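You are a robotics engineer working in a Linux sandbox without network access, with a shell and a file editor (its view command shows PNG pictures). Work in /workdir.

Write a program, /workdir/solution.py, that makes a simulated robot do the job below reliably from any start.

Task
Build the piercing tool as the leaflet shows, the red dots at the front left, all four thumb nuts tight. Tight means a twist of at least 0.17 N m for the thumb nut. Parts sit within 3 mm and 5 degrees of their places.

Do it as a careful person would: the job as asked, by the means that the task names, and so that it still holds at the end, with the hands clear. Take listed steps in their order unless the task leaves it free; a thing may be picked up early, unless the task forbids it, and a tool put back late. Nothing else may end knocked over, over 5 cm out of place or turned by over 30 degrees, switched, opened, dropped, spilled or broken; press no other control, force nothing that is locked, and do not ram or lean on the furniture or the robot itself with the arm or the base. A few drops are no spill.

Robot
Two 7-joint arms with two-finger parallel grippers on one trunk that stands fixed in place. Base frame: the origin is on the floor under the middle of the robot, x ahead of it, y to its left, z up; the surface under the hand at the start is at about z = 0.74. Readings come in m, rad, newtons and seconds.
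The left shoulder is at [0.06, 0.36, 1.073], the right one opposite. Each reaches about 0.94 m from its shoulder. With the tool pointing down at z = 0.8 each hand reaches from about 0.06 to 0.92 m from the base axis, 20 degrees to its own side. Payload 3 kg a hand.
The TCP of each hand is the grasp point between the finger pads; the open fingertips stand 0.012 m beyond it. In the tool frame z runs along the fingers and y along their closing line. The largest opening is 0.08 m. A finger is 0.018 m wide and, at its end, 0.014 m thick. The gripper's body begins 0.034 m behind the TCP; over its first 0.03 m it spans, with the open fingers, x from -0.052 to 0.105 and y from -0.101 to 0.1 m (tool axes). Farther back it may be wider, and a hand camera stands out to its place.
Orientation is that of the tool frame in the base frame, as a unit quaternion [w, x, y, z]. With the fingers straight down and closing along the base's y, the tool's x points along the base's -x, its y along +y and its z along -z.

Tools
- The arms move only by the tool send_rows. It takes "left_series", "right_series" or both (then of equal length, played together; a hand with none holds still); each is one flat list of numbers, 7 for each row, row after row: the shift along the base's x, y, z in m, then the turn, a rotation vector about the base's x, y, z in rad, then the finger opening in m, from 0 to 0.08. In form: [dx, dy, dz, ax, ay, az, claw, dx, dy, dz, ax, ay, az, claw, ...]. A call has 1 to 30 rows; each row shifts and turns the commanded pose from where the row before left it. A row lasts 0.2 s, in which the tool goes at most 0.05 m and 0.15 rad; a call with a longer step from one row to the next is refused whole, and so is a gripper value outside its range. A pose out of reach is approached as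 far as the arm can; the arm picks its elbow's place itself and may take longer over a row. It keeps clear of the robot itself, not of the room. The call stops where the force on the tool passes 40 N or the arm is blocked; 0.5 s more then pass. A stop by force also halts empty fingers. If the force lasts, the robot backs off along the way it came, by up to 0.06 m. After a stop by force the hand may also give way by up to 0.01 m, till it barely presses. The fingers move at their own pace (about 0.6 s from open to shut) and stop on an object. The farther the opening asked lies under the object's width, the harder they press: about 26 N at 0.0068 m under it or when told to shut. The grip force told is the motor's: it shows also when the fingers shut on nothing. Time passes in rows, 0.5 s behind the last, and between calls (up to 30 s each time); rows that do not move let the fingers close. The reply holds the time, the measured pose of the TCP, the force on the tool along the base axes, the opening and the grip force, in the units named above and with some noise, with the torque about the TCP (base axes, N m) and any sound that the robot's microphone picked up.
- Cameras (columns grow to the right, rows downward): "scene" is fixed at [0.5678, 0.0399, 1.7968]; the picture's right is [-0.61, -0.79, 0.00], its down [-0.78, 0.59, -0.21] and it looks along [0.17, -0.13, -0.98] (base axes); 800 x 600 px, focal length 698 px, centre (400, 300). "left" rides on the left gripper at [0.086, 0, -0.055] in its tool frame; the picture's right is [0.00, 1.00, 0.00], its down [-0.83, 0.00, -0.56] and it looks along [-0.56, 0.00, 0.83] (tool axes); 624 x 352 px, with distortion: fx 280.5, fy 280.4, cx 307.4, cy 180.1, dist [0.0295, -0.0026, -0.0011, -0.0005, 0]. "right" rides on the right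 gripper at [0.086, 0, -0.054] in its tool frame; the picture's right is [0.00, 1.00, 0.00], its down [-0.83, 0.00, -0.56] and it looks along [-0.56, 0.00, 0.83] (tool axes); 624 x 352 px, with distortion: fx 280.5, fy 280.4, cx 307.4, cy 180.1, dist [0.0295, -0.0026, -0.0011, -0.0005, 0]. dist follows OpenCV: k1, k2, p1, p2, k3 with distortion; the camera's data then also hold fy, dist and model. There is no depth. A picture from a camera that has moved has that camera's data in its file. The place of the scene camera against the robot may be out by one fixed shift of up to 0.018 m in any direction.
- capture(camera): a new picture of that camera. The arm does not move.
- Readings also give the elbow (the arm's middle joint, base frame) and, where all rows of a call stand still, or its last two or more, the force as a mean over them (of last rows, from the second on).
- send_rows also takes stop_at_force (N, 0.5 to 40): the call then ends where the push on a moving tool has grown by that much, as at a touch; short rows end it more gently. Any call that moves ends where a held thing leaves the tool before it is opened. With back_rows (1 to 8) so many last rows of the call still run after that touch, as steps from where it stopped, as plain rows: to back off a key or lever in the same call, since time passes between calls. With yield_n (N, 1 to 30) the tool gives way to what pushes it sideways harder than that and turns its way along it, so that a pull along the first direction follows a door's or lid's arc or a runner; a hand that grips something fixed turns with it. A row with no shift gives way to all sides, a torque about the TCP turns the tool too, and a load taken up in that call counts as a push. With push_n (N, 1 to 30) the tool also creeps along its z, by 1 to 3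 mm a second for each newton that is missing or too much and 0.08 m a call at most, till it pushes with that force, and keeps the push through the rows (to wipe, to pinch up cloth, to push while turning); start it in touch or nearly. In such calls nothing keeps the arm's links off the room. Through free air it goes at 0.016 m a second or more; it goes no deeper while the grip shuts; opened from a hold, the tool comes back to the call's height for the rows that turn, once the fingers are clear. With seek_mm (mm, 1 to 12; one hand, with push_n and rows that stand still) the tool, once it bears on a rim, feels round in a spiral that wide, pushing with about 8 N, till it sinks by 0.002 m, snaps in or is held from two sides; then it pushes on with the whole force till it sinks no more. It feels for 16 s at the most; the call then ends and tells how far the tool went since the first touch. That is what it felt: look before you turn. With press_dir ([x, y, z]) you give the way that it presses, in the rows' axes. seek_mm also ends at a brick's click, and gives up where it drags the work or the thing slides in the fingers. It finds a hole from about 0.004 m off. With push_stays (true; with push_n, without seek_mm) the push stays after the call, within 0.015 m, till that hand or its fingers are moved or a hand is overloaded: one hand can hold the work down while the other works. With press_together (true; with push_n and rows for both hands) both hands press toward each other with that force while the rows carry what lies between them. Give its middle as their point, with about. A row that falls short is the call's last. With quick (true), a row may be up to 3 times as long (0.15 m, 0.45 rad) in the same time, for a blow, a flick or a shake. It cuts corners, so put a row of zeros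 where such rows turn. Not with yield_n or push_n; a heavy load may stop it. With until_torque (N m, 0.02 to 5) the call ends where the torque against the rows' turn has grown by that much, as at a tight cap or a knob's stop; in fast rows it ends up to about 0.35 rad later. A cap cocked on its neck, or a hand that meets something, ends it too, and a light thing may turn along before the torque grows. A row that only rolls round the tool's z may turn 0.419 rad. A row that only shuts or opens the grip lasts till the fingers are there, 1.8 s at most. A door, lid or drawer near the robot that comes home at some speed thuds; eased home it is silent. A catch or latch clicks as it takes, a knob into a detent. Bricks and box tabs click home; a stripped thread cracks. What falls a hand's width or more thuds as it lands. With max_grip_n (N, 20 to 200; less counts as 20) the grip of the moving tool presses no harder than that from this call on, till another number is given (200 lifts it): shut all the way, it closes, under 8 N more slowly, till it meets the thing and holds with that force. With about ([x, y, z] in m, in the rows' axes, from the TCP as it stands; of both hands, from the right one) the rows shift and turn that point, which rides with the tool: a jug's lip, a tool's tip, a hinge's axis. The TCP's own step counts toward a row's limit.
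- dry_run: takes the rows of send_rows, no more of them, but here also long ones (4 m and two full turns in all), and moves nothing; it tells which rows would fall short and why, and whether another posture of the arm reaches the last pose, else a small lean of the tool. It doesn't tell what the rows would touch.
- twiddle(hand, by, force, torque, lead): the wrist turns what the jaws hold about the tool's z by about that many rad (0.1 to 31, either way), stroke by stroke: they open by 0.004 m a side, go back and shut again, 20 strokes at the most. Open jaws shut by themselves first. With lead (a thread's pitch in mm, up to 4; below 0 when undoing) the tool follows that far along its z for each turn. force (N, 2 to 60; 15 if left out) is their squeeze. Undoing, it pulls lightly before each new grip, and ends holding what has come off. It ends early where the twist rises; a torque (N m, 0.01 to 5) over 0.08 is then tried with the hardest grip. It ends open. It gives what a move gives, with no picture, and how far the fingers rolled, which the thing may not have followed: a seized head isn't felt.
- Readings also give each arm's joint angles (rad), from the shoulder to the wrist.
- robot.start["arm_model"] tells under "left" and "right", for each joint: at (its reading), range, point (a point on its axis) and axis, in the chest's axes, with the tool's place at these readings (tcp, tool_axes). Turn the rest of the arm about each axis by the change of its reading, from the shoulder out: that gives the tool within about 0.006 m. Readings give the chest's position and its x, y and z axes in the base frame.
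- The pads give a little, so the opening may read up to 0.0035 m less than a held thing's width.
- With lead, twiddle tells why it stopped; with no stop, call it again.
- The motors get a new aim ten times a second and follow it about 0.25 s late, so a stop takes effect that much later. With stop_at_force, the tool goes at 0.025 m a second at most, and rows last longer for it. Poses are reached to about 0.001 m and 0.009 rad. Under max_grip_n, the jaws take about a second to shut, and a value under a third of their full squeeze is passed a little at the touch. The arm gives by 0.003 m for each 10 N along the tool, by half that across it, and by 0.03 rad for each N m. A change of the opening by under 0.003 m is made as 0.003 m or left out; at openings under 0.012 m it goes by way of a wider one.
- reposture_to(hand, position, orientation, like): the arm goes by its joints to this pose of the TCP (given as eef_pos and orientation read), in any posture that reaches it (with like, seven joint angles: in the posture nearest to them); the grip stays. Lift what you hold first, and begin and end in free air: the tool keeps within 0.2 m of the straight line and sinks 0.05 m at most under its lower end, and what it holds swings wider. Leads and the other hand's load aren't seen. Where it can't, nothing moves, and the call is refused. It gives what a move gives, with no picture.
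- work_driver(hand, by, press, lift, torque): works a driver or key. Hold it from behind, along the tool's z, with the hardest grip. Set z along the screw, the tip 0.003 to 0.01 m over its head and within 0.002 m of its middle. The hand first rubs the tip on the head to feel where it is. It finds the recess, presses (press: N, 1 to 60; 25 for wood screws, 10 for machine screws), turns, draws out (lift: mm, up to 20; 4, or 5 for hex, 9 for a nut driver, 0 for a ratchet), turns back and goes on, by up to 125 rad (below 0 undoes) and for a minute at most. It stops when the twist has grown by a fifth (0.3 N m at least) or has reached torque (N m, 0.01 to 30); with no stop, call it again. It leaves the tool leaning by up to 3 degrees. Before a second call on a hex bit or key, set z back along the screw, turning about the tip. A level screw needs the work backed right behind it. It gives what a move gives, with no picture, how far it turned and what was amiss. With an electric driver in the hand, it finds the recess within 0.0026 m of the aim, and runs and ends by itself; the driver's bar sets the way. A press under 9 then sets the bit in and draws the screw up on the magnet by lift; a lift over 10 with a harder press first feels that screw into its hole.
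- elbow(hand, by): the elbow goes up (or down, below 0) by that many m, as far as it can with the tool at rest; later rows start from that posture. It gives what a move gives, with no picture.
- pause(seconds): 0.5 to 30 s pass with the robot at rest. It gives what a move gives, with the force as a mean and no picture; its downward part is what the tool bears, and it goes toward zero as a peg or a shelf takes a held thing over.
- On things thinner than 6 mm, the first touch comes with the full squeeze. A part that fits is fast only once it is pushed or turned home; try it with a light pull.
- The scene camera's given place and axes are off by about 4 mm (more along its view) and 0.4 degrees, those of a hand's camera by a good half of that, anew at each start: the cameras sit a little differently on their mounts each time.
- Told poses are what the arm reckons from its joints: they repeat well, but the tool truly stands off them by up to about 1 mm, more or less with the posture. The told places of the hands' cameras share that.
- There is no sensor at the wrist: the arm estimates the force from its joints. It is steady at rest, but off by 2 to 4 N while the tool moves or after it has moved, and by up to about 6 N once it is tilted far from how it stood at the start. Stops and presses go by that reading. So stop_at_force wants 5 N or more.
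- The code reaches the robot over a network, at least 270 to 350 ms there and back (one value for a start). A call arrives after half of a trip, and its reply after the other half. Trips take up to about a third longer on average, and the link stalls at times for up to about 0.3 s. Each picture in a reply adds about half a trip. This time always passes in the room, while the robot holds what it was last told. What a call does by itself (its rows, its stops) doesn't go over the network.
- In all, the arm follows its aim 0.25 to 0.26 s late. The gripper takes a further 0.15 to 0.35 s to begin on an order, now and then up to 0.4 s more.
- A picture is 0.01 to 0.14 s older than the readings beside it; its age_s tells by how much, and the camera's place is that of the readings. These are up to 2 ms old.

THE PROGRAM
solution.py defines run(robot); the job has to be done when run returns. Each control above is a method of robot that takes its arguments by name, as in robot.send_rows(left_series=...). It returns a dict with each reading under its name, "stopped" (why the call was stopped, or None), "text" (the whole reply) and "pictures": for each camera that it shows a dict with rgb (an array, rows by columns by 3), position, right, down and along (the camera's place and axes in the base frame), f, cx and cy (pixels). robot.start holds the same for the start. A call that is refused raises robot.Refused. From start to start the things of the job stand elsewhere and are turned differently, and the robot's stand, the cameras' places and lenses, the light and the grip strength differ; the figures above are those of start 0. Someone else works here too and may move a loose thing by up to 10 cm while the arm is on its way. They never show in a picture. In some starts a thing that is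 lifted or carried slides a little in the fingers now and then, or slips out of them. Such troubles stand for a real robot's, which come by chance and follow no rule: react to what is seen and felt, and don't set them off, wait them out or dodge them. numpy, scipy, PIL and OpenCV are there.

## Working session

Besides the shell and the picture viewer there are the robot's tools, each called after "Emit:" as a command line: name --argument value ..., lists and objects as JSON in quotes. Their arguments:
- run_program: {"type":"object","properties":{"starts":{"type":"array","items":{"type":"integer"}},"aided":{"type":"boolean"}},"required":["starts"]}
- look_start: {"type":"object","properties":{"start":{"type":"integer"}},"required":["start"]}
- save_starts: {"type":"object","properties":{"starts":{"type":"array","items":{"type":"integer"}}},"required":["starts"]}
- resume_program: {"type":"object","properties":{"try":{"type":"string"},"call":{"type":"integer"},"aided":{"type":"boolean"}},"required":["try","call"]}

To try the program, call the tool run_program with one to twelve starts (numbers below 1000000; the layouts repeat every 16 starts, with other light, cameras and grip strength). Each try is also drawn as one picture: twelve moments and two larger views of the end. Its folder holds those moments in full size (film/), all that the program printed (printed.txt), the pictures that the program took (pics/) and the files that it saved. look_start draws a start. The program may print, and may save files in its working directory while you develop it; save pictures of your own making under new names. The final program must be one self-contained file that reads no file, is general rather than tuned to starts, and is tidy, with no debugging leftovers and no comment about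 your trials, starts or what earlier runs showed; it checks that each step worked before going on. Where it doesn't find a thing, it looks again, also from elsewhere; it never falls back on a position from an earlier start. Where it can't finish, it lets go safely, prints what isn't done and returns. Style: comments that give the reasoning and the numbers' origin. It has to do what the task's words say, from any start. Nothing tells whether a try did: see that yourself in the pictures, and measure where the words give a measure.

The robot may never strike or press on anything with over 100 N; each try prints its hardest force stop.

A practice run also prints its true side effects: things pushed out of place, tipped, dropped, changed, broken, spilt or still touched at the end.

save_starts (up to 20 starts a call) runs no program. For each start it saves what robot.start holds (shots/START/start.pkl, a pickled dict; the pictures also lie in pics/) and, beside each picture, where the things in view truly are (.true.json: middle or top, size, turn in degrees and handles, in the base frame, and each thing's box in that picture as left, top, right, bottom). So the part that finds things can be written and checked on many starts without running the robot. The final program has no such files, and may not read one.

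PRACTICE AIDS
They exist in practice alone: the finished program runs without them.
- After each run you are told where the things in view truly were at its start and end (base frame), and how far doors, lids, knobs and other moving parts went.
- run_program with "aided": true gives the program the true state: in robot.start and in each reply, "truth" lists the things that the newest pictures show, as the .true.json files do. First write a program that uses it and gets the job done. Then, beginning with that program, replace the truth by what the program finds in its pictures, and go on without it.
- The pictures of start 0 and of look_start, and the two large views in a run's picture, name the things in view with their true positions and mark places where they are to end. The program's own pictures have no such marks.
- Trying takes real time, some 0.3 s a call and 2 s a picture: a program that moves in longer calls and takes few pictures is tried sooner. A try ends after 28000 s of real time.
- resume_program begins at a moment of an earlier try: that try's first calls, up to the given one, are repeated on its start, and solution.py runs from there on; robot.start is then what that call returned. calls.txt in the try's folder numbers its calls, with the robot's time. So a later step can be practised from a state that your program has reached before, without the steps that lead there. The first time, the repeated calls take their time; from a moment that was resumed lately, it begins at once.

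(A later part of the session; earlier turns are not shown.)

```bash
cd /workdir && ls && wc -l src/*.py && tail -n 20 /tmp/fz_move.txt /tmp/fz_drop.txt; ps aux | grep fz.py | head
```

```text
__pycache__
dev
pics
runs
shots
solution.py
src
src_bak1
src_bak2
src_bak3
src_bak4
start0
v
     9 src/00_head.py
    98 src/10_geometry.py
   283 src/20_shapes.py
   365 src/30_vision.py
   192 src/40_arm.py
   223 src/50_bench.py
   269 src/60_handling.py
   215 src/65_righting.py
   290 src/70_arranging.py
   333 src/80_assembling.py
  2277 total
==> /tmp/fz_move.txt <==
64 FAIL 18 49 MOVED medium punch [913. 111.] 0|setback: no hand can get at the medium punch|setback: no hand can get at the medium punch|setback: no hand can get at the medium punch
92 FAIL 21 44 MOVED medium punch [939. 113.] 0|setback: no hand can get at the medium punch|setback: no hand can get at the medium punch|setback: no hand can get at the medium punch
96 FAIL 17 50 MOVED small punch [925. 142.] 0|setback: no hand can get at the small punch|setback: no hand can get at the small punch|setback: no hand can get at the small punch
108 FAIL 21 41 MOVED medium punch [950.  96.] 0|setback: no hand can get at the medium punch|setback: no hand can get at the medium punch|setback: no hand can get at the medium punch
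129 ok 23 17 MOVED medium die button [840. -41.] 0|setback: no hand can get at the medium die button

==> /tmp/fz_drop.txt <==
1017 FAIL 21 23 MOVED small punch [795.   3.] 84|setback: no hand can get at the small punch|setback: no hand can get at the small punch|setback: no hand can get at the small punch
1022 FAIL 19 21 MOVED medium punch [779.  17.] 84|setback: no hand can get at the medium punch|setback: no hand can get at the medium punch|setback: no hand can get at the medium punch
1041 FAIL 19 23 MOVED medium punch [809.  23.] 84|setback: no hand can get at the medium punch|setback: no hand can get at the medium punch|setback: no hand can get at the medium punch
1042 FAIL 66 26 MOVED thumb nut [644.  19.] 50|setback: no hand can bring the upper right thumb nut to its seat|setback: no hand can bring the upper right thumb nut to its seat|setback: no hand can bring the upper right thumb nut to its seat|setback: no hand can bring the upper right thumb nut to its seat
1061 FAIL 21 28 MOVED small punch [798.   2.] 84|setback: no hand can get at the small punch|setback: no hand can get at the small punch|setback: no hand can get at the small punch
1062 FAIL 18 15 MOVED small punch [841.  79.] 84|setback: no hand can get at the small punch|setback: no hand can get at the small punch|setback: no hand can get at the small punch
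1072 FAIL 17 27 MOVED small punch [777.  71.] 84|setback: no hand can get at the small punch|setback: no hand can get at the small punch|setback: no hand can get at the small punch
1080 FAIL 64 27 MOVED thumb nut [645. -80.] 50|setback: no hand can bring the upper right thumb nut to its seat|setback: no hand can bring the upper right thumb nut to its seat|setback: no hand can bring the upper right thumb nut to its seat|setback: no hand can bring the upper right thumb nut to its seat
1092 FAIL 21 22 MOVED medium punch [771. -57.] 84|setback: no hand can get at the medium punch|setback: no hand can get at the medium punch|setback: no hand can get at the medium punch
1104 FAIL 19 19 MOVED large punch [799.  63.] 84|setback: no hand can get at the large punch|setback: no hand can get at the large punch|setback: no hand can get at the large punch
1118 FAIL 20 27 MOVED large punch [776.  74.] 84|setback: no hand can get at the large punch|setback: no hand can get at the large punch|setback: no hand can get at the large punch
1133 FAIL 21 35 MOVED large punch [800. 101.] 84|setback: no hand can get at the large punch|setback: no hand can get at the large punch|setback: no hand can get at the large punch
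agent     7179  0.0  0.0   4320  2684 ?        S    14:58   0:00 grep fz.py
```

```bash
cd /workdir && cat src/00_head.py src/10_geometry.py src/20_shapes.py
```

```text
"""Build the piercing tool from its parts, as the leaflet shows.

The hand cameras look the table over, and shape models laid into their pictures tell where each
thing is. The bolster is drawn to where both hands reach it. Then each part is gripped, held over
its seat, seen once more together with the tool, and lowered by touch. After any setback the hand
puts down what it holds, the table is looked over anew, and the step is tried again.

Lengths are in mm and angles in rad; poses are 4 by 4 matrices in the base frame.
"""
import functools
import itertools
from typing import NamedTuple

import cv2
import numpy as np
from scipy.spatial.transform import Rotation

TABLE = 740.0  # height of the table top, as the task gives it
UP = np.array([0.0, 0.0, 1.0])
DEG = np.pi / 180


class Setback(Exception):
    """A step did not work out; the text says what was seen or felt."""


def first(option):
    """The key for ranking options, which are tuples that begin with their merit or cost."""
    return option[0]


# ---------------------------------------------------------------- geometry

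ALL_ROUND = np.arange(0, 360, 10) * DEG


def turn(vector):
    return Rotation.from_rotvec(vector).as_matrix()


def turn_vector(matrix):
    return Rotation.from_matrix(matrix).as_rotvec()


def frame(origin=(0, 0, 0), axes=None):
    pose = np.eye(4)
    pose[:3, 3] = origin
    if axes is not None:
        pose[:3, :3] = axes
    return pose


def flat(x, y, z=TABLE, yaw=0.0):
    """The pose of a thing that stands upright."""
    return frame((x, y, z), turn(UP * yaw))


def shifted(pose, by):
    return frame(pose[:3, 3] + by, pose[:3, :3])


def pivoted(pose, point, vector):
    """A pose turned about a point by a rotation vector."""
    return frame(point - turn(vector) @ point, turn(vector)) @ pose


def inverse(pose):
    return frame(-pose[:3, 3] @ pose[:3, :3], pose[:3, :3].T)


def carry(pose, points):
    """Points given in a frame, expressed in the frame's parent."""
    return np.asarray(points, float) @ pose[:3, :3].T + pose[:3, 3]


def norm(vectors):
    return np.linalg.norm(vectors, axis=-1)


def unit(vectors):
    return vectors / (norm(vectors)[..., None] + 1e-12)


def heading(vector):
    return np.arctan2(vector[1], vector[0])


def along(angle):
    return np.array([np.cos(angle), np.sin(angle), 0.0])


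def wrapped(angle):
    return (angle + np.pi) % (2 * np.pi) - np.pi


def swing(start, end):
    """The rotation vector of the shortest turn from one unit vector to another."""
    axis = np.cross(start, end)
    return unit(axis) * np.arctan2(norm(axis), start @ end)


def squared(pose, point, direction):
    """A pose turned about a point until the nearest of its axes lies along a direction."""
    axes = np.vstack([pose[:3, :3].T, -pose[:3, :3].T])
    return pivoted(pose, point, swing(axes[(axes @ direction).argmax()], direction))


# ---------------------------------------------------------------- shapes

def block(length, width, bottom, top, x=0.0, y=0.0, corner=0.0):
    """A solid: middle, half sizes and corner radius of an outline drawn up along z."""
    return (x, y, (bottom + top) / 2, length / 2, width / 2, (top - bottom) / 2, corner)


def rod(diameter, bottom, top, x=0.0):
    return block(diameter, diameter, bottom, top, x, corner=diameter / 2)


def outline(solid, z, spacing):
    """Points round a solid's outline at a height, with the outline's direction at each."""
    x, y, _, half_x, half_y, _, corner = solid
    points, tangents = [], []
    count = max(4, round(corner * np.pi / 2 / spacing)) if corner > 2 else 1
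    for k, signs in enumerate([(1, 1), (-1, 1), (-1, -1), (1, -1)]):
        middle = np.array([x + signs[0] * (half_x - corner), y + signs[1] * (half_y - corner), z])
        for angle in (k + (np.arange(count) + 0.5) / count) * np.pi / 2:
            points.append(middle + corner * along(angle))
            tangents.append(along(angle + np.pi / 2))
        out, ahead = along((k + 1) * np.pi / 2), along((k + 2) * np.pi / 2)
        length = 2 * ((half_y if k % 2 else half_x) - corner)
        steps = round(length / spacing)
        for step in range(steps):
            points.append(middle + corner * out + ahead * length * (step + 0.5) / steps)
            tangents.append(ahead)
    return np.array(points), np.array(tangents)


def grown(solids, by):
    return np.array(solids) + by * np.array([0, 0, 0, 1, 1, 1, 1])


def hull_of(solid, grow=0.8):
    """Points whose convex hull covers a solid."""
    solid = grown(solid, grow)
    return np.vstack([outline(solid, solid[2] + end * solid[5], 20)[0] for end in (-1, 1)])


def distance_to(solids, points):
    """Each point's distance from the nearest of the solids; below 0 it is inside."""
    solids = np.asarray(solids)[:, None]
    beyond = np.abs(points - solids[..., :3]) - solids[..., 3:6]
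    corner = solids[..., 6]
    x, y, z = beyond[..., 0] + corner, beyond[..., 1] + corner, beyond[..., 2]
    aside = np.hypot(x.clip(0), y.clip(0)) + np.maximum(x, y).clip(max=0) - corner
    return (np.hypot(aside.clip(0), z.clip(0)) + np.maximum(aside, z).clip(max=0)).min(0)


def hidden_by(solids, points, eye, grow):
    """Which points have one of the solids, grown by so much, between them and the eye."""
    solids, points = np.asarray(solids).T[..., None], points.T.copy()[:, None]
    start, ray, half = points - solids[:3], eye[:, None, None] - points + 1e-9, solids[3:6] + grow
    near, far = (-np.sign(ray) * half - start) / ray, (np.sign(ray) * half - start) / ray
    enter, leave = near.max(0).clip(0), far.min(0).clip(max=1)
    # Within its bounding box a rod is hit only if the ray comes near enough to its axis.
    closest = -(start[:2] * ray[:2]).sum(0) / (ray[:2] ** 2).sum(0)
    passing = np.hypot(*start[:2] + closest.clip(enter, leave) * ray[:2])
    is_rod = solids[6] == solids[3]
    return ((enter < leave) & (~is_rod | (passing < half[0]))).any(0)


class Shape:
    """What a kind of thing is like, in its own frame: origin under its middle, x along it."""

    def __init__(self, name, colour, solids, holes=(), dot=None, tilts=(), bevel=0.5):
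        """The first solid is the body, and the holes are rods. Dot is a red dot's place; tilts
        are the angles from upright, in degrees, at which it can come to rest after a fall; its
        broken edges show as far as bevel from the faces' planes."""
        self.name, self.colour, self.dot, self.bevel = name, colour, dot, bevel
        self.tilts = np.array([0, *tilts]) * DEG
        self.solids, self.holes = np.array(solids), list(holes)
        self.round = self.solids[0, 6] == self.solids[0, 3]
        self.length, self.width = 2 * self.solids[0, 3:5]
        self.top = self.solids[0, 2] + self.solids[0, 5]
        self.height = (self.solids[:, 2] + self.solids[:, 5]).max()
        self.centre = UP * (self.height if self.round else self.top) / 2
        self.radius = np.hypot(max(self.length, self.width) / 2 + 10, self.height)
        self.decks = {z + half_height for _, _, z, half_length, _, half_height, _ in solids
                      if half_length > 20}  # the heights at which other things can lie on it
        self.rims = {shaded: self.rim_edges(shaded) for shaded in (-1, 1)}
        self.hulls = [hull_of(solid) for solid in solids]
        skin = [outline(s, z, 3.0)[0] for s in solids
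                for z in np.linspace(s[2] - s[5], s[2] + s[5], int(s[5] / 2) + 2)]
        skin += [self.face(s, 4.0) for s in solids]
        self.skin = np.vstack(skin)
        face = self.face(solids[0], self.width / 8)
        self.paint = face[distance_to([solids[0]], face - UP * self.solids[0, 5]) < -1]
        if self.holes:
            self.paint = self.paint[distance_to(self.holes, self.paint) > 0.8]
        self.core = self.solids[0, :3] + 0.65 * (self.hulls[0] - self.solids[0, :3])

    @staticmethod
    def face(solid, spacing):
        """A grid of points on a solid's top."""
        x, y = (np.arange(-(half // spacing), half // spacing + 1) * spacing for half in solid[3:5])
        grid = np.array([(a, b, solid[5]) for a in x for b in y]) + solid[:3]
        return grid[distance_to([solid], grid) < 1e-6]

    def rim_edges(self, shaded):
        """A row of edges holds a point, the edge's direction there and how far it is trusted.
        Rims at the shaded end, which faces the table, count less; so do flanks, which mirror."""
        rims = [(*outline(s, s[2] + end * (s[5] - self.bevel), 2.5), 0.3 if end == shaded else 1)
                for s in self.solids for end in (-1, 1)]
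        rims += [(*outline(s, s[2] + end * s[5], 2.0), 1) for s in self.holes for end in (-1, 1)]
        return np.vstack([np.column_stack([points, tangents, np.full(len(points), trust)])
                          for points, tangents, trust in rims])

    def laid(self, axes, base):
        """Its pose with given axes on a level base, with its middle over the origin."""
        return frame((*-axes[:2] @ self.centre, base - (self.skin @ axes[2]).min()), axes)

    def resting(self, tilt, base=TABLE):
        """A round thing tilts towards x, and a plate rolls over its long edge."""
        return self.laid(turn((0, tilt, 0) if self.round else (tilt, 0, 0)), base)

    def joined(self, other, x, z):
        """This shape with another one built in."""
        shift = np.array([x, 0, z, 0, 0, 0, 0])
        return Shape(self.name, self.colour, [*self.solids, *other.solids + shift],
                     self.holes + [hole + shift for hole in other.holes])

    def edges(self, eye):
        """The edges that show from an eye, which is given in the shape's frame."""
        edges = [self.rims[-1 if self.round or eye[2] > 0 else 1]]
        for x, y, z, radius, _, half_height, corner in self.solids:
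            towards = eye[:2] - (x, y)
            if corner == radius and norm(towards) > 2 * radius and half_height > 2:
                for side in (-1, 1):
                    angle = heading(towards) + side * np.arccos(radius / norm(towards))
                    foot = (x, y, z) + radius * along(angle)
                    edges += [[*foot + height * UP, *UP, 0.5]
                              for height in np.arange(1.5 - half_height, half_height - 1, 2.0)]
        edges = np.vstack(edges)
        return edges[~hidden_by(self.solids, edges[:, :3], eye, -0.1 - self.bevel)]


# The parts' sizes were measured in calibrated close-ups. +x is the tool's right end, and -y
# its front. Studs stand at +-52, pillars at +-98, the three stations at -26, -2 and 25.
STUDS, PILLARS, STATIONS = (-52, 52), (-98, 98), (-26, -2, 25)
SIZES = ("small", "medium", "large")
ROLLS = (90, -90, 180)


def plate(name, colour, length, width, thickness, bores, solids=(), holes=(), tilts=ROLLS):
    holes = [rod(bore, 0, thickness, x) for x, bore in zip(STATIONS, bores)] + list(holes)
    return Shape(name, colour, [block(length, width, 0, thickness, corner=3), *solids], holes,
                 dot=(-38, 7.5 - width / 2, thickness), tilts=tilts)


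BOLSTER = Shape("bolster", "blue", [
    block(236, 84, 0, 25, corner=8), rod(16, 25, 111, PILLARS[0]), rod(19, 25, 111, PILLARS[1]),
    *[rod(10, 25, 60, x) for x in STUDS], *[rod(7.5, 60, 69, x) for x in STUDS]])
DIE_PLATE = plate("die plate", "steel", 126, 44, 14, (13.7, 16.3, 19.3),
                  holes=[rod(10.4, 0, 14, x) for x in STUDS])
STRIPPER = plate("stripper plate", "brass", 126, 40, 10, (6, 8.5, 11),
                 holes=[rod(10.4, 0, 10, x) for x in STUDS])
HOLDER = plate("punch holder", "blue", 232, 44, 14, (8.5, 10.5, 12.5),
               solids=[*[rod(28, 14, 20, x) for x in PILLARS], *[rod(10, 14, 32, x) for x in STUDS],
                       *[rod(7.5, 32, 42, x) for x in STUDS]],
               holes=[rod(16.5, 0, 20, PILLARS[0]), rod(19.3, 0, 20, PILLARS[1])],
               tilts=(90, -90, 124, -124))
BACKING = Shape("backing plate", "black",
                [block(126, 40, 11, 19, corner=3),
                 *[block(24, 40, 0, 11, x, corner=3) for x in (-51, 51)]],
                [rod(10.2, 0, 19, x) for x in STUDS], tilts=ROLLS)
BUTTONS = [Shape(f"{size} die button", "black", [rod(outer, 1.2, 22), rod(outer - 1.4, 0, 1.2)],
                 [rod(bore, 0, 22)], tilts=[90, 180], bevel=0)
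           for size, outer, bore in zip(SIZES, (13, 15.6, 18.6), (5, 7.5, 10))]
PUNCHES = [Shape(f"{size} punch", "steel",
                 [rod(shank + 6, 44, 55), rod(shank, 19, 44), rod(tip, 0, 19)], tilts=[84])
           for size, shank, tip in zip(SIZES, (8, 10, 12), (4.5, 7, 9.5))]
SPACER = Shape("spacer", "steel", [rod(18.5, 0, 12)], [rod(10.6, 0, 12)], tilts=[90])
NUT = Shape("thumb nut", "brass", [rod(25, 5, 15), rod(16, 0, 5)], [rod(8, 0, 15)],
            tilts=[50, 90, 180])
SPRING = Shape("die spring", "brass", [rod(29.6, 0, 61)], [rod(20, 0, 61)], tilts=[90])
STAND = Shape("punch stand", "wood", [block(170, 50, 0, 36)])
STAND_FLOOR = TABLE + 6  # where the punches' tips rest in it

# All that lies round the bolster, in kinds that look alike; large things first, as they hide most.
KINDS = [[HOLDER], [STAND], [STRIPPER], [DIE_PLATE], [BACKING], [SPRING] * 2, [NUT] * 4, BUTTONS,
         [SPACER] * 2, PUNCHES]


class Part:
    """One thing on the table, and where it was last seen."""

    def __init__(self, shape, pose=None):
        self.shape, self.pose = shape, pose

    @property
    def name(self):
        return self.shape.name

    @property
    def middle(self):
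        return carry(self.pose, self.shape.centre)

    @property
    def skin(self):
        return carry(self.pose, self.shape.skin)

    @property
    def tilt(self):
        return np.arccos(self.pose[2, 2].clip(-1, 1))

    @property
    def tumbled(self):
        return self.tilt > (20 if self.shape.round else 2) * DEG

    @property
    def upturned(self):
        return self.tilt > 135 * DEG

    @property
    def on_end(self):
        return not self.shape.round and abs(self.pose[2, 0]) > 0.7

    @property
    def crown(self):
        """The middle of what is uppermost, where a finger can press on it."""
        if self.shape.round:
            return self.skin[self.skin[:, 2] > self.skin[:, 2].max() - 0.3].mean(0)
        up, body = self.pose[2, :3], self.shape.solids[0]
        return carry(self.pose, body[:3] + body[3:6] * np.sign(up) * (abs(up) == abs(up).max()))

    @property
    def bed(self):
        """A level frame under its middle, with x along a lying plate, or else towards the top."""
        lengthwise = self.pose[:3, 2 if self.shape.round or self.on_end else 0]
        return flat(*self.middle[:2], self.skin[:, 2].min(), heading(lengthwise))

    def settle(self, tilt, base):
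        """Take it to have come to rest on a level base, in the resting pose nearest to a tilt."""
        if self.shape.round:
            tilt = min(self.shape.tilts, key=lambda resting: abs(resting - tilt))
            self.pose = self.bed @ self.shape.resting(tilt, 0)
        else:
            self.pose = squared(self.pose, self.middle, UP)
        self.pose = shifted(self.pose, UP * (base - self.bed[2, 3]))

    def span(self, tool):
        """Its size along a tool's closing line, once the pads have squared it."""
        sizes = 2 * (self.shape.solids[0, 3:6])
        if self.shape.round:
            sizes[2] = self.shape.height
        return sizes[abs(tool[:3, 1] @ self.pose[:3, :3]).argmax()]

    def breadth(self, tool):
        """The room that it needs between the fingers, which is more for a plate that leans."""
        lean = 0 if self.shape.round else abs(self.pose[2, 1:3]).min()
        return self.span(tool) + self.shape.width * lean

    def gap_to(self, points):
        return distance_to(self.shape.solids, carry(inverse(self.pose), points)).min()

    def overlaps(self, other):
        """The stand never does, since the punches stand in it."""
        return self.shape is not STAND and (
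            self.gap_to(other.skin) < -2.5 or self.gap_to([other.middle]) < 1)


def finger_solids(opening):
    """The fingers in the tool frame: pads 18 by 14 mm, on links that splay towards the palm.

    For a pair of openings, the solids fill all that the fingers sweep in between.
    """
    inner, outer = np.min(opening) / 2, np.max(opening) / 2
    steps = [(18, 14, -6, 12, 0), (20, 18, -15, -6, 1), (21, 23, -34, -15, 3)]
    return [block(length, width + outer - inner, back, front,
                  y=side * (gap + (inner + outer + width) / 2))
            for length, width, back, front, gap in steps for side in (-1, 1)]


# The rest of the hand in the tool frame, as it shows in the other hand's camera: the palm with
# connector, camera and the camera's stalk, and the wrist with the handle on it.
PALM = [block(42, 208, -115, -34, corner=12), block(32, 36, -82, -45, x=-36),
        block(35, 26, -82, -49, x=93.5), block(60, 26, -100, -68, x=50)]
WRIST = [rod(120, -260, -108), block(70, 100, -150, -108, y=50, corner=12)]
HAND_CORNERS = np.vstack([hull_of(solid, grow=0) for solid in PALM + WRIST])
```

```bash
cd /workdir && cat src/40_arm.py src/50_bench.py
```

```text
# ---------------------------------------------------------------- arms

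FINGERS_DOWN = np.diag([-1.0, 1.0, -1.0])


def tool_axes(yaw, tilt=0.0):
    """The hand camera looks along yaw; a positive tilt raises it and makes it look down."""
    return turn(UP * yaw) @ turn([0, tilt, 0]) @ FINGERS_DOWN


class Link:
    """The connection to the robot, with its newest readings."""

    def __init__(self, robot):
        self.robot = robot
        self.readings = robot.start

    def call(self, control, **arguments):
        try:
            reply = getattr(self.robot, control)(**arguments)
        except self.robot.Refused as refusal:
            raise Setback(f"the robot refused {control}: {refusal}") from refusal
        self.readings = {**self.readings, **reply}
        return reply


class Arm:
    # From the arm model: the wrist joint lies 207 mm behind the TCP and 88 mm beside the
    # tool's axis, and the stretched arm holds it 719 mm from the shoulder.
    WRIST_BACK, WRIST_ASIDE, STRETCH = 207.0, 88.0, 719.0
    # The last joint's range of -209 to 119 degrees, less a margin for tilted poses.
    ROLL_MIDDLE, ROLL_SPAN = -45 * DEG, 150 * DEG

    def __init__(self, link, side):
        self.link, self.side = link, side
        self.sign = 1 if side == "left" else -1
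        self.shoulder = np.array([60.0, 360.0 * self.sign, 1073.0])
        self.aim = self.pose
        self.opening = 80.0
        self.mount = Mount()
        self.load = None  # the part in the fingers
        self.grip = None  # its pose in the tool frame
        self.origin = None  # and its pose before it was taken
        self.start_joints = self.reading("joint angles").tolist()

    def reading(self, name):
        return np.asarray(self.link.readings[f"{self.side}_{name}"], float)

    @property
    def pose(self):
        w, x, y, z = self.reading("orientation")
        return frame(1000 * self.reading("eef_pos"), Rotation.from_quat([x, y, z, w]).as_matrix())

    @property
    def width(self):
        return 1000 * float(self.reading("gripper_width"))

    @property
    def force(self):
        return self.reading("wrist_force")

    def distance(self, part):
        return norm((part.middle - self.shoulder)[:2])

    def wrist(self, pose):
        ahead = pose[:3, 2]
        flange = pose[:3, 3] - self.WRIST_BACK * ahead
        home = self.shoulder - flange
        return flange + self.WRIST_ASIDE * unit(home - (home @ ahead) * ahead)

    def posture(self, pose):
        """A pose's lean from straight down and its yaw, unwrapped as the last joint has it."""
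        lean = swing(-UP, pose[:3, 2])
        yaw = heading(-(turn(-lean) @ pose[:3, 0]))
        middle = heading(pose[:3, 3] - self.shoulder) + self.sign * self.ROLL_MIDDLE
        return lean, middle + wrapped(yaw - middle), abs(wrapped(yaw - middle))

    def spare_reach(self, pose):
        """How many mm the arm could still stretch at a pose; below 0 it cannot get there."""
        if self.posture(pose)[2] > self.ROLL_SPAN:
            return -np.inf
        return self.STRETCH - norm(self.wrist(pose) - self.shoulder)

    def between(self, start, end, step, spin=0.13):
        """Poses on the way, a row apart, that turn the way round which the last joint allows."""
        (lean0, yaw0, _), (lean1, yaw1, _) = self.posture(start), self.posture(end)
        shift = end[:3, 3] - start[:3, 3]
        angle = np.hypot(yaw1 - yaw0, norm(lean1 - lean0))
        count = int(np.ceil(max(norm(shift) / step, angle / spin, 1e-6)))
        return [frame(start[:3, 3] + k * shift,
                      turn(lean0 + k * (lean1 - lean0)) @ tool_axes(yaw0 + k * (yaw1 - yaw0)))
                for k in np.arange(1, count + 1) / count]

    def path(self, goals, *steps):
        poses = [self.aim]
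        for goal in goals:
            poses += self.between(poses[-1], goal, *steps)
        return poses

    def rows(self, poses):
        return [[*(b[:3, 3] - a[:3, 3]) / 1000, *turn_vector(b[:3, :3] @ a[:3, :3].T),
                 self.opening / 1000] for a, b in zip(poses, poses[1:])]

    def can_work_at(self, *poses):
        """Ask the robot, since a strongly leaning hand brings joints to their limits. For a
        margin, the poses asked for lean by an eighth more."""
        poses = [pivoted(pose, pose[:3, 3], self.posture(pose)[0] / 8) for pose in poses]
        goals = [shifted(pose, UP * height) for pose in poses for height in (50, -5, 50)]
        series = {f"{self.side}_series": np.ravel(self.rows(self.path(goals, 400, 0.7))).tolist()}
        return "every row is in reach" in self.link.call("dry_run", **series)["text"]

    def relax(self):
        """Bring the elbow back to its usual place; the hand has to be in free air. An upper arm
        that is rolled by half a radian may flip the shoulder over when the arm reaches out."""
        if abs(self.reading("joint angles")[2]) > 0.3:
            self.link.call("reposture_to", hand=self.side, like=self.start_joints,
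                           position=self.reading("eef_pos").tolist(),
                           orientation=self.reading("orientation").tolist())
            self.aim = self.pose

    def send(self, rows, **options):
        """Play rows. Returns why the robot stopped early, or None."""
        options[f"{self.side}_series"] = np.ravel(rows).tolist()
        reply = self.link.call("send_rows", **options)
        stopped = reply["stopped"] or next(
            (remark for remark in reply if "out of reach" in remark or "leant on" in remark), None)
        if stopped:
            self.aim = self.pose
            if self.load and "left the tool" in stopped:
                raise Setback("what was held has slipped out")
        return stopped

    def move(self, *goals, step=40.0, opening=None, **options):
        """Go through the goals in turn. Returns why the robot stopped early, or None."""
        if opening is not None:
            self.opening = float(np.clip(opening, 0, 80))
        path = self.path(goals, step)
        for done in range(0, len(path) - 1, 30):
            piece = path[done:done + 31]
            self.aim = piece[-1]
            if stopped := self.send(self.rows(piece), **options):
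                return stopped
        return None

    def settle(self, goal, within):
        """Trim the pose by its readings, since joint friction leaves it up to 1 mm off."""
        for _ in range(3):
            miss = goal[:3, 3] - self.pose[:3, 3]
            if norm(miss[:2]) < within and abs(miss[2]) < 1:
                break
            self.aim = self.pose
            self.move(goal)

    def rise(self, height, **options):
        return self.move(shifted(self.aim, UP * height), **{"step": 8, **options})

    def seek(self):
        """Feel round for a hole with the load; the spiral also shakes a jammed part loose."""
        self.send([0] * 6 + [self.opening / 1000], push_n=8, seek_mm=2.5, press_dir=[0, 0, -1])
        self.aim = self.pose

    def ratchet(self, angle, opening):
        """Two strokes: shut, roll clockwise, open, roll back. Still rows let the arm catch up."""
        still, roll = np.zeros(6), np.append(np.zeros(3), self.aim[:3, 2] * angle / 5)
        rows = [[*row, width / 1000] for way, width in ((1, 0), (-1, opening))
                for row in [still, *[way * roll] * 5, still]]
        self.opening = opening
        return self.send(rows * 2)

    def feels_twist(self, torque):
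        """Turn what is between the fingers a little; True if it resists with that torque."""
        reply = self.link.call("twiddle", hand=self.side, by=0.7, force=60, torque=torque)
        self.aim, self.opening = self.pose, self.width
        return "torque" in (reply["stopped"] or "")

    def set_fingers(self, opening):
        self.move(self.aim, opening=opening)

    def holds(self, span):
        """The pads give by up to 3.5 mm. A plate that leant may be held across its corners."""
        return -3.5 < self.width - span < max(1.2, 0.06 * span)

    @property
    def loaded(self):
        """Whether the load is still between the fingers."""
        return self.holds(Part(self.load.shape, self.grip).span(np.eye(4)))

    def look(self):
        picture = self.link.call("capture", camera=self.side)["pictures"][self.side]
        return View(picture, self.mount, self.pose, self.width)


# ---------------------------------------------------------------- the bench

class Bench:
    """The things on the table and the two arms that move among them."""

    # Camera places (x, y, z) with yaw and tilt in degrees. They show each spot from three sides
    # or more, and their spread of yaws lays bare how the camera sits on the hand.
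    LOOKOUTS = {
        "right": [(580, -110, 1030, 0, 10), (690, 20, 1010, -55, 10), (760, -260, 1010, -75, 10),
                  (740, -460, 1010, -90, 10), (580, -520, 1030, 0, 10), (580, -330, 1030, 0, 10),
                  (760, -620, 1020, 80, 10), (760, -390, 1010, 90, 10), (760, -450, 1030, 160, 15),
                  (870, -200, 1040, 170, 22)],
        "left": [(580, 330, 1030, 0, 10), (580, 160, 1030, 0, 10), (590, -10, 1030, 0, 10),
                 (695, -15, 1010, 50, 10), (750, 170, 1010, 65, 10), (750, 460, 1010, -95, 10),
                 (760, 270, 1010, -95, 10), (760, 300, 1030, -170, 15), (870, 130, 1040, -185, 22)],
    }
    CAMERA = np.array([86.0, 0.0, -55.0])  # in the tool frame

    def __init__(self, robot):
        link = Link(robot)
        self.left, self.right = Arm(link, "left"), Arm(link, "right")
        self.mounts = [self.left.mount, self.right.mount]
        self.bolster = Part(BOLSTER)  # its shape grows with all that is built in
        self.parts = []  # what is known to stand on the table, or is in a hand
        self.missing = [self.bolster] + [Part(shape) for kind in KINDS for shape in kind]
        self.strays = set()  # what has been lost from sight, and may have turned over since
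        self.overview = []  # the views of the last look round
        self.first_views, self.first_places = [], []  # how it all was before anything was moved
        # Each look round is taken from other places: a shift, and a turn in degrees.
        self.detours = itertools.cycle([((0, 0, 0), 0), ((-20, 45, -25), 18),
                                        ((-20, -45, -25), -18)])

    def loose(self, *shapes):
        return [part for part in self.parts if part.shape in shapes]

    def needed(self, shape):
        if not self.loose(shape):
            raise Setback(f"the {shape.name} has not been found")
        return self.loose(shape)

    def clearance(self, arm, pose, opening, ignore=()):
        """The least gap in mm between the arm at a pose, with its load, and anything else."""
        cloud = np.vstack([np.zeros((1, 3))] + [
            part.skin for part in self.parts
            if part is not arm.load and part not in ignore
            and norm(part.middle - pose[:3, 3]) < part.shape.radius + 300])
        gaps = [carry(pose, HAND_CORNERS)[:, 2].min() - TABLE]
        # A steeply leaning hand brings the wrist low, whose flanks are known less well, and the
        # robot may swing its elbow aside. So wrist and forearm then get a wider berth.
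        berth = 15 * (-pose[2, 2] < np.cos(43 * DEG))
        # The forearm is 55 mm in radius, and forks 75 mm to one side to hold the wrist joint.
        wrist = arm.wrist(pose)
        for end in (wrist, wrist + 75 * unit(np.cross(wrist - pose[:3, 3], pose[:3, 2]))):
            if end[2] < 950:  # nothing stands above 875 mm
                forearm = unit(arm.shoulder - end)
                nearest = end + ((cloud - end) @ forearm).clip(0)[:, None] * forearm
                gaps.append(min(norm(cloud - nearest).min() - 3 * berth, end[2] - TABLE) - 55)
        local = carry(inverse(pose), cloud)
        for solids in (finger_solids(opening), [*PALM, *grown(WRIST, berth)]):
            solids = np.array(solids)
            middles, halves = solids[:, :3], solids[:, 3:6] + 15
            near = local[((local > (middles - halves).min(0))
                          & (local < (middles + halves).max(0))).all(1)]
            gaps.append(distance_to(solids, near).min(initial=15))
        return min(gaps)

    def load_clearance(self, arm, pose):
        if not arm.load:
            return 50.0
        at = pose @ arm.grip
        # Someone may have moved a low part into the way; most are 14 mm high or less.
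        gaps = [carry(at, np.vstack(arm.load.shape.hulls))[:, 2].min() - TABLE - 14]
        for part in self.parts:
            if part is not arm.load and norm(part.middle - at[:3, 3]) < part.shape.radius + 130:
                local = carry(inverse(at), part.skin)
                gaps.append(distance_to(arm.load.shape.solids, local).min())
        return min(gaps)

    def park(self, arm):
        """Draw an arm back behind the table's edge, out of the other's way and light."""
        rest = frame((400, 450 * arm.sign, 1050), tool_axes(0))
        if norm(arm.aim[:3, 3] - rest[:3, 3]) > 20:
            arm.move(shifted(arm.aim, UP * max(0, 950 - arm.aim[2, 3])), rest, step=48)
        arm.relax()

    def travel(self, arm, goal, opening=None):
        """Go up, across at the least height that leaves 12 mm to everything, and down."""
        self.park(self.right if arm is self.left else self.left)
        sweep = (arm.width if arm.load else 0, max(arm.width, opening or 0))
        # An empty hand would pass over a spring that someone has moved. A load is kept low, where
        # a fall does it less harm.
        lowest = goal[2, 3] if arm.load else max(goal[2, 3], TABLE + SPRING.height + 22)
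        for level in np.arange(lowest, 1100, 10):
            start, end = (shifted(at, UP * max(0, level - at[2, 3])) for at in (arm.aim, goal))
            if all(self.load_clearance(arm, pose) > 12 and self.clearance(arm, pose, sweep) > 12
                   for pose in [end, start] + arm.between(start, end, 15)):
                break
        # Separate calls keep the corners sharp.
        stopped = level - arm.aim[2, 3] > 2 and arm.move(start, step=25)
        stopped = stopped or arm.move(end, opening=opening, step=25 if arm.load else 45)
        miss = inverse(end) @ arm.pose
        if norm(miss[:3, 3]) > 1.5 or norm(turn_vector(miss[:3, :3])) > 0.015:
            arm.aim = arm.pose
        if not stopped and not np.allclose(arm.aim, goal):
            stopped = arm.move(goal, step=12, stop_at_force=15)
        if stopped or norm(arm.pose[:3, 3] - goal[:3, 3]) > 5:
            arm.aim = arm.pose
            raise Setback(f"the {arm.side} arm did not get to its goal ({stopped})")

    def look_round(self):
        views = []
        shift, spin = next(self.detours)
        for arm in (self.right, self.left):
            for x, y, z, yaw, tilt in self.LOOKOUTS[arm.side]:
                axes = tool_axes((yaw + spin) * DEG, tilt * DEG)
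                pose = frame(np.add((x, y, z), shift) - axes @ self.CAMERA, axes)
                if arm.spare_reach(pose) > 5:
                    self.travel(arm, pose, opening=80)
                    views.append(arm.look())
        return views

    def relocate(self, part, views, roughly=False):
        """Correct a part's place by new pictures; False if it does not show near there.

        A thing that was pulled or has rolled is known only roughly: to 10 mm and 15 degrees.
        """
        others, bed = [other for other in self.parts if other is not part], part.bed
        spins = (0, -6, 6, -12, 12, -18, 18) if roughly else (0,)
        # A plate's long sides match wherever it lies along them.
        slides = (0,) if part.shape.round else (0, -8, 8, -16, 16)
        poses = [bed @ flat(x, 0, 0, spin * DEG) @ inverse(bed) @ part.pose
                 for x, spin in itertools.product(slides, spins)]
        # A far-reaching fit may catch on a shadow's edge, so the near one is always tried too.
        fits = [one for far in [(), (16, 12)][:1 + roughly]
                for one in trial_fits(part.shape, poses, views, others, far)]
        # Of fits that are about as good, the one that moves it least is right.
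        edges, paint, trial = max(
            fits, key=lambda one: one[0] - norm(one[2].middle - part.middle) / 300)
        # Dark parts in the hand's shadow have faint edges, and steel mirrors other colours.
        if edges > 0.45 or (part.shape.round and edges > 0.2 and edges + paint / 2 > 0.5):
            part.pose = trial.pose
            return True
        return False

    def find_bolster(self, views):
        """Its many edges also show how the cameras sit, which the small parts then need."""
        rest = BOLSTER.resting(0)
        for place in itertools.islice(proposals(BOLSTER, rest, views, []), 3):
            trial = Part(self.bolster.shape, place @ rest)
            errors = [mount.error for mount in self.mounts]
            fit([trial], views, mounts=self.mounts, reaches=(12, 9, 6, 4, 3, 2))
            slid = [trial.pose @ flat(x, 0, 0) for x in range(-32, 33, 8)]
            trial = trial_fits(trial.shape, slid, views, [])[0][2]
            fit([trial], views, mounts=self.mounts)
            if support(trial, views)[0] > 0.5:
                self.bolster.pose = trial.pose
                return self.note_found([self.bolster])
            for mount, error in zip(self.mounts, errors):
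                mount.error = error
        raise Setback("the bolster is not to be seen")

    def note_found(self, parts):
        self.parts += parts
        self.missing = [part for part in self.missing if part not in parts]

    def note_lost(self, part):
        self.parts.remove(part)
        self.missing.append(part)
        self.strays.add(part)

    def check(self, arm, part, roughly=False):
        """Look at a part from where the hand is, and correct its place."""
        if not self.relocate(part, [arm.look()], roughly):
            raise Setback(f"the {part.name} does not show where it should be")

    def rests(self, wanted):
        """How and on what the wanted parts may be resting: as laid out, or as they fell."""
        shape = wanted[0].shape
        rests = [(0, STAND_FLOOR, stand) for stand in self.loose(STAND) if shape in PUNCHES]
        last_seen = [part.middle for part in wanted if part.pose is not None]
        if not last_seen:
            return rests or [(0, TABLE, None)]
        bases = [(TABLE, None)] + [
            (TABLE + deck, part) for part in self.parts for deck in part.shape.decks
            if floor_plan([part])(np.array(last_seen)).min() < 40]
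        return rests + [(tilt, *base) for base in bases for tilt in shape.tilts]

    def is_clutter(self, trial, edges):
        """Whether a sighting showed nearly as well at first, when no part was there."""
        if not self.first_views or floor_plan(self.first_places)(trial.middle) < 10:
            return False
        before = trial_fits(trial.shape, [trial.pose], self.first_views, self.first_places)
        return edges - before[0][0] < 0.2

    def take_stock(self, views):
        """Check what is known, and search for the rest."""
        for part in list(self.parts):
            # Seen from all round, an upright part bears out half of its edges or more.
            if not (self.relocate(part, views) and support(part, views, self.parts)[0] > 0.52
                    and (part.tumbled or dot_shows(part, views))):
                self.note_lost(part)
        if self.bolster in self.missing:
            self.find_bolster(views)
        for kind in KINDS:
            if wanted := [part for part in self.missing if part.shape in kind]:
                rests = self.rests(wanted)
                self.note_found(search(wanted, views, self.parts, rests, self.is_clutter))
        fit(self.parts, views, mounts=self.mounts, reaches=(3, 2, 1.5, 1.5))

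    def survey(self):
        """Look the table over, and again from other places while something is missing."""
        for _ in range(3):
            self.overview = self.look_round()
            self.take_stock(self.overview)
            if not self.missing:
                break
        else:
            print("not to be seen: " + ", ".join(part.name for part in self.missing))
        if not self.first_views and not self.missing:
            self.first_views = self.overview
            self.first_places = [Part(part.shape, part.pose) for part in self.parts]
```

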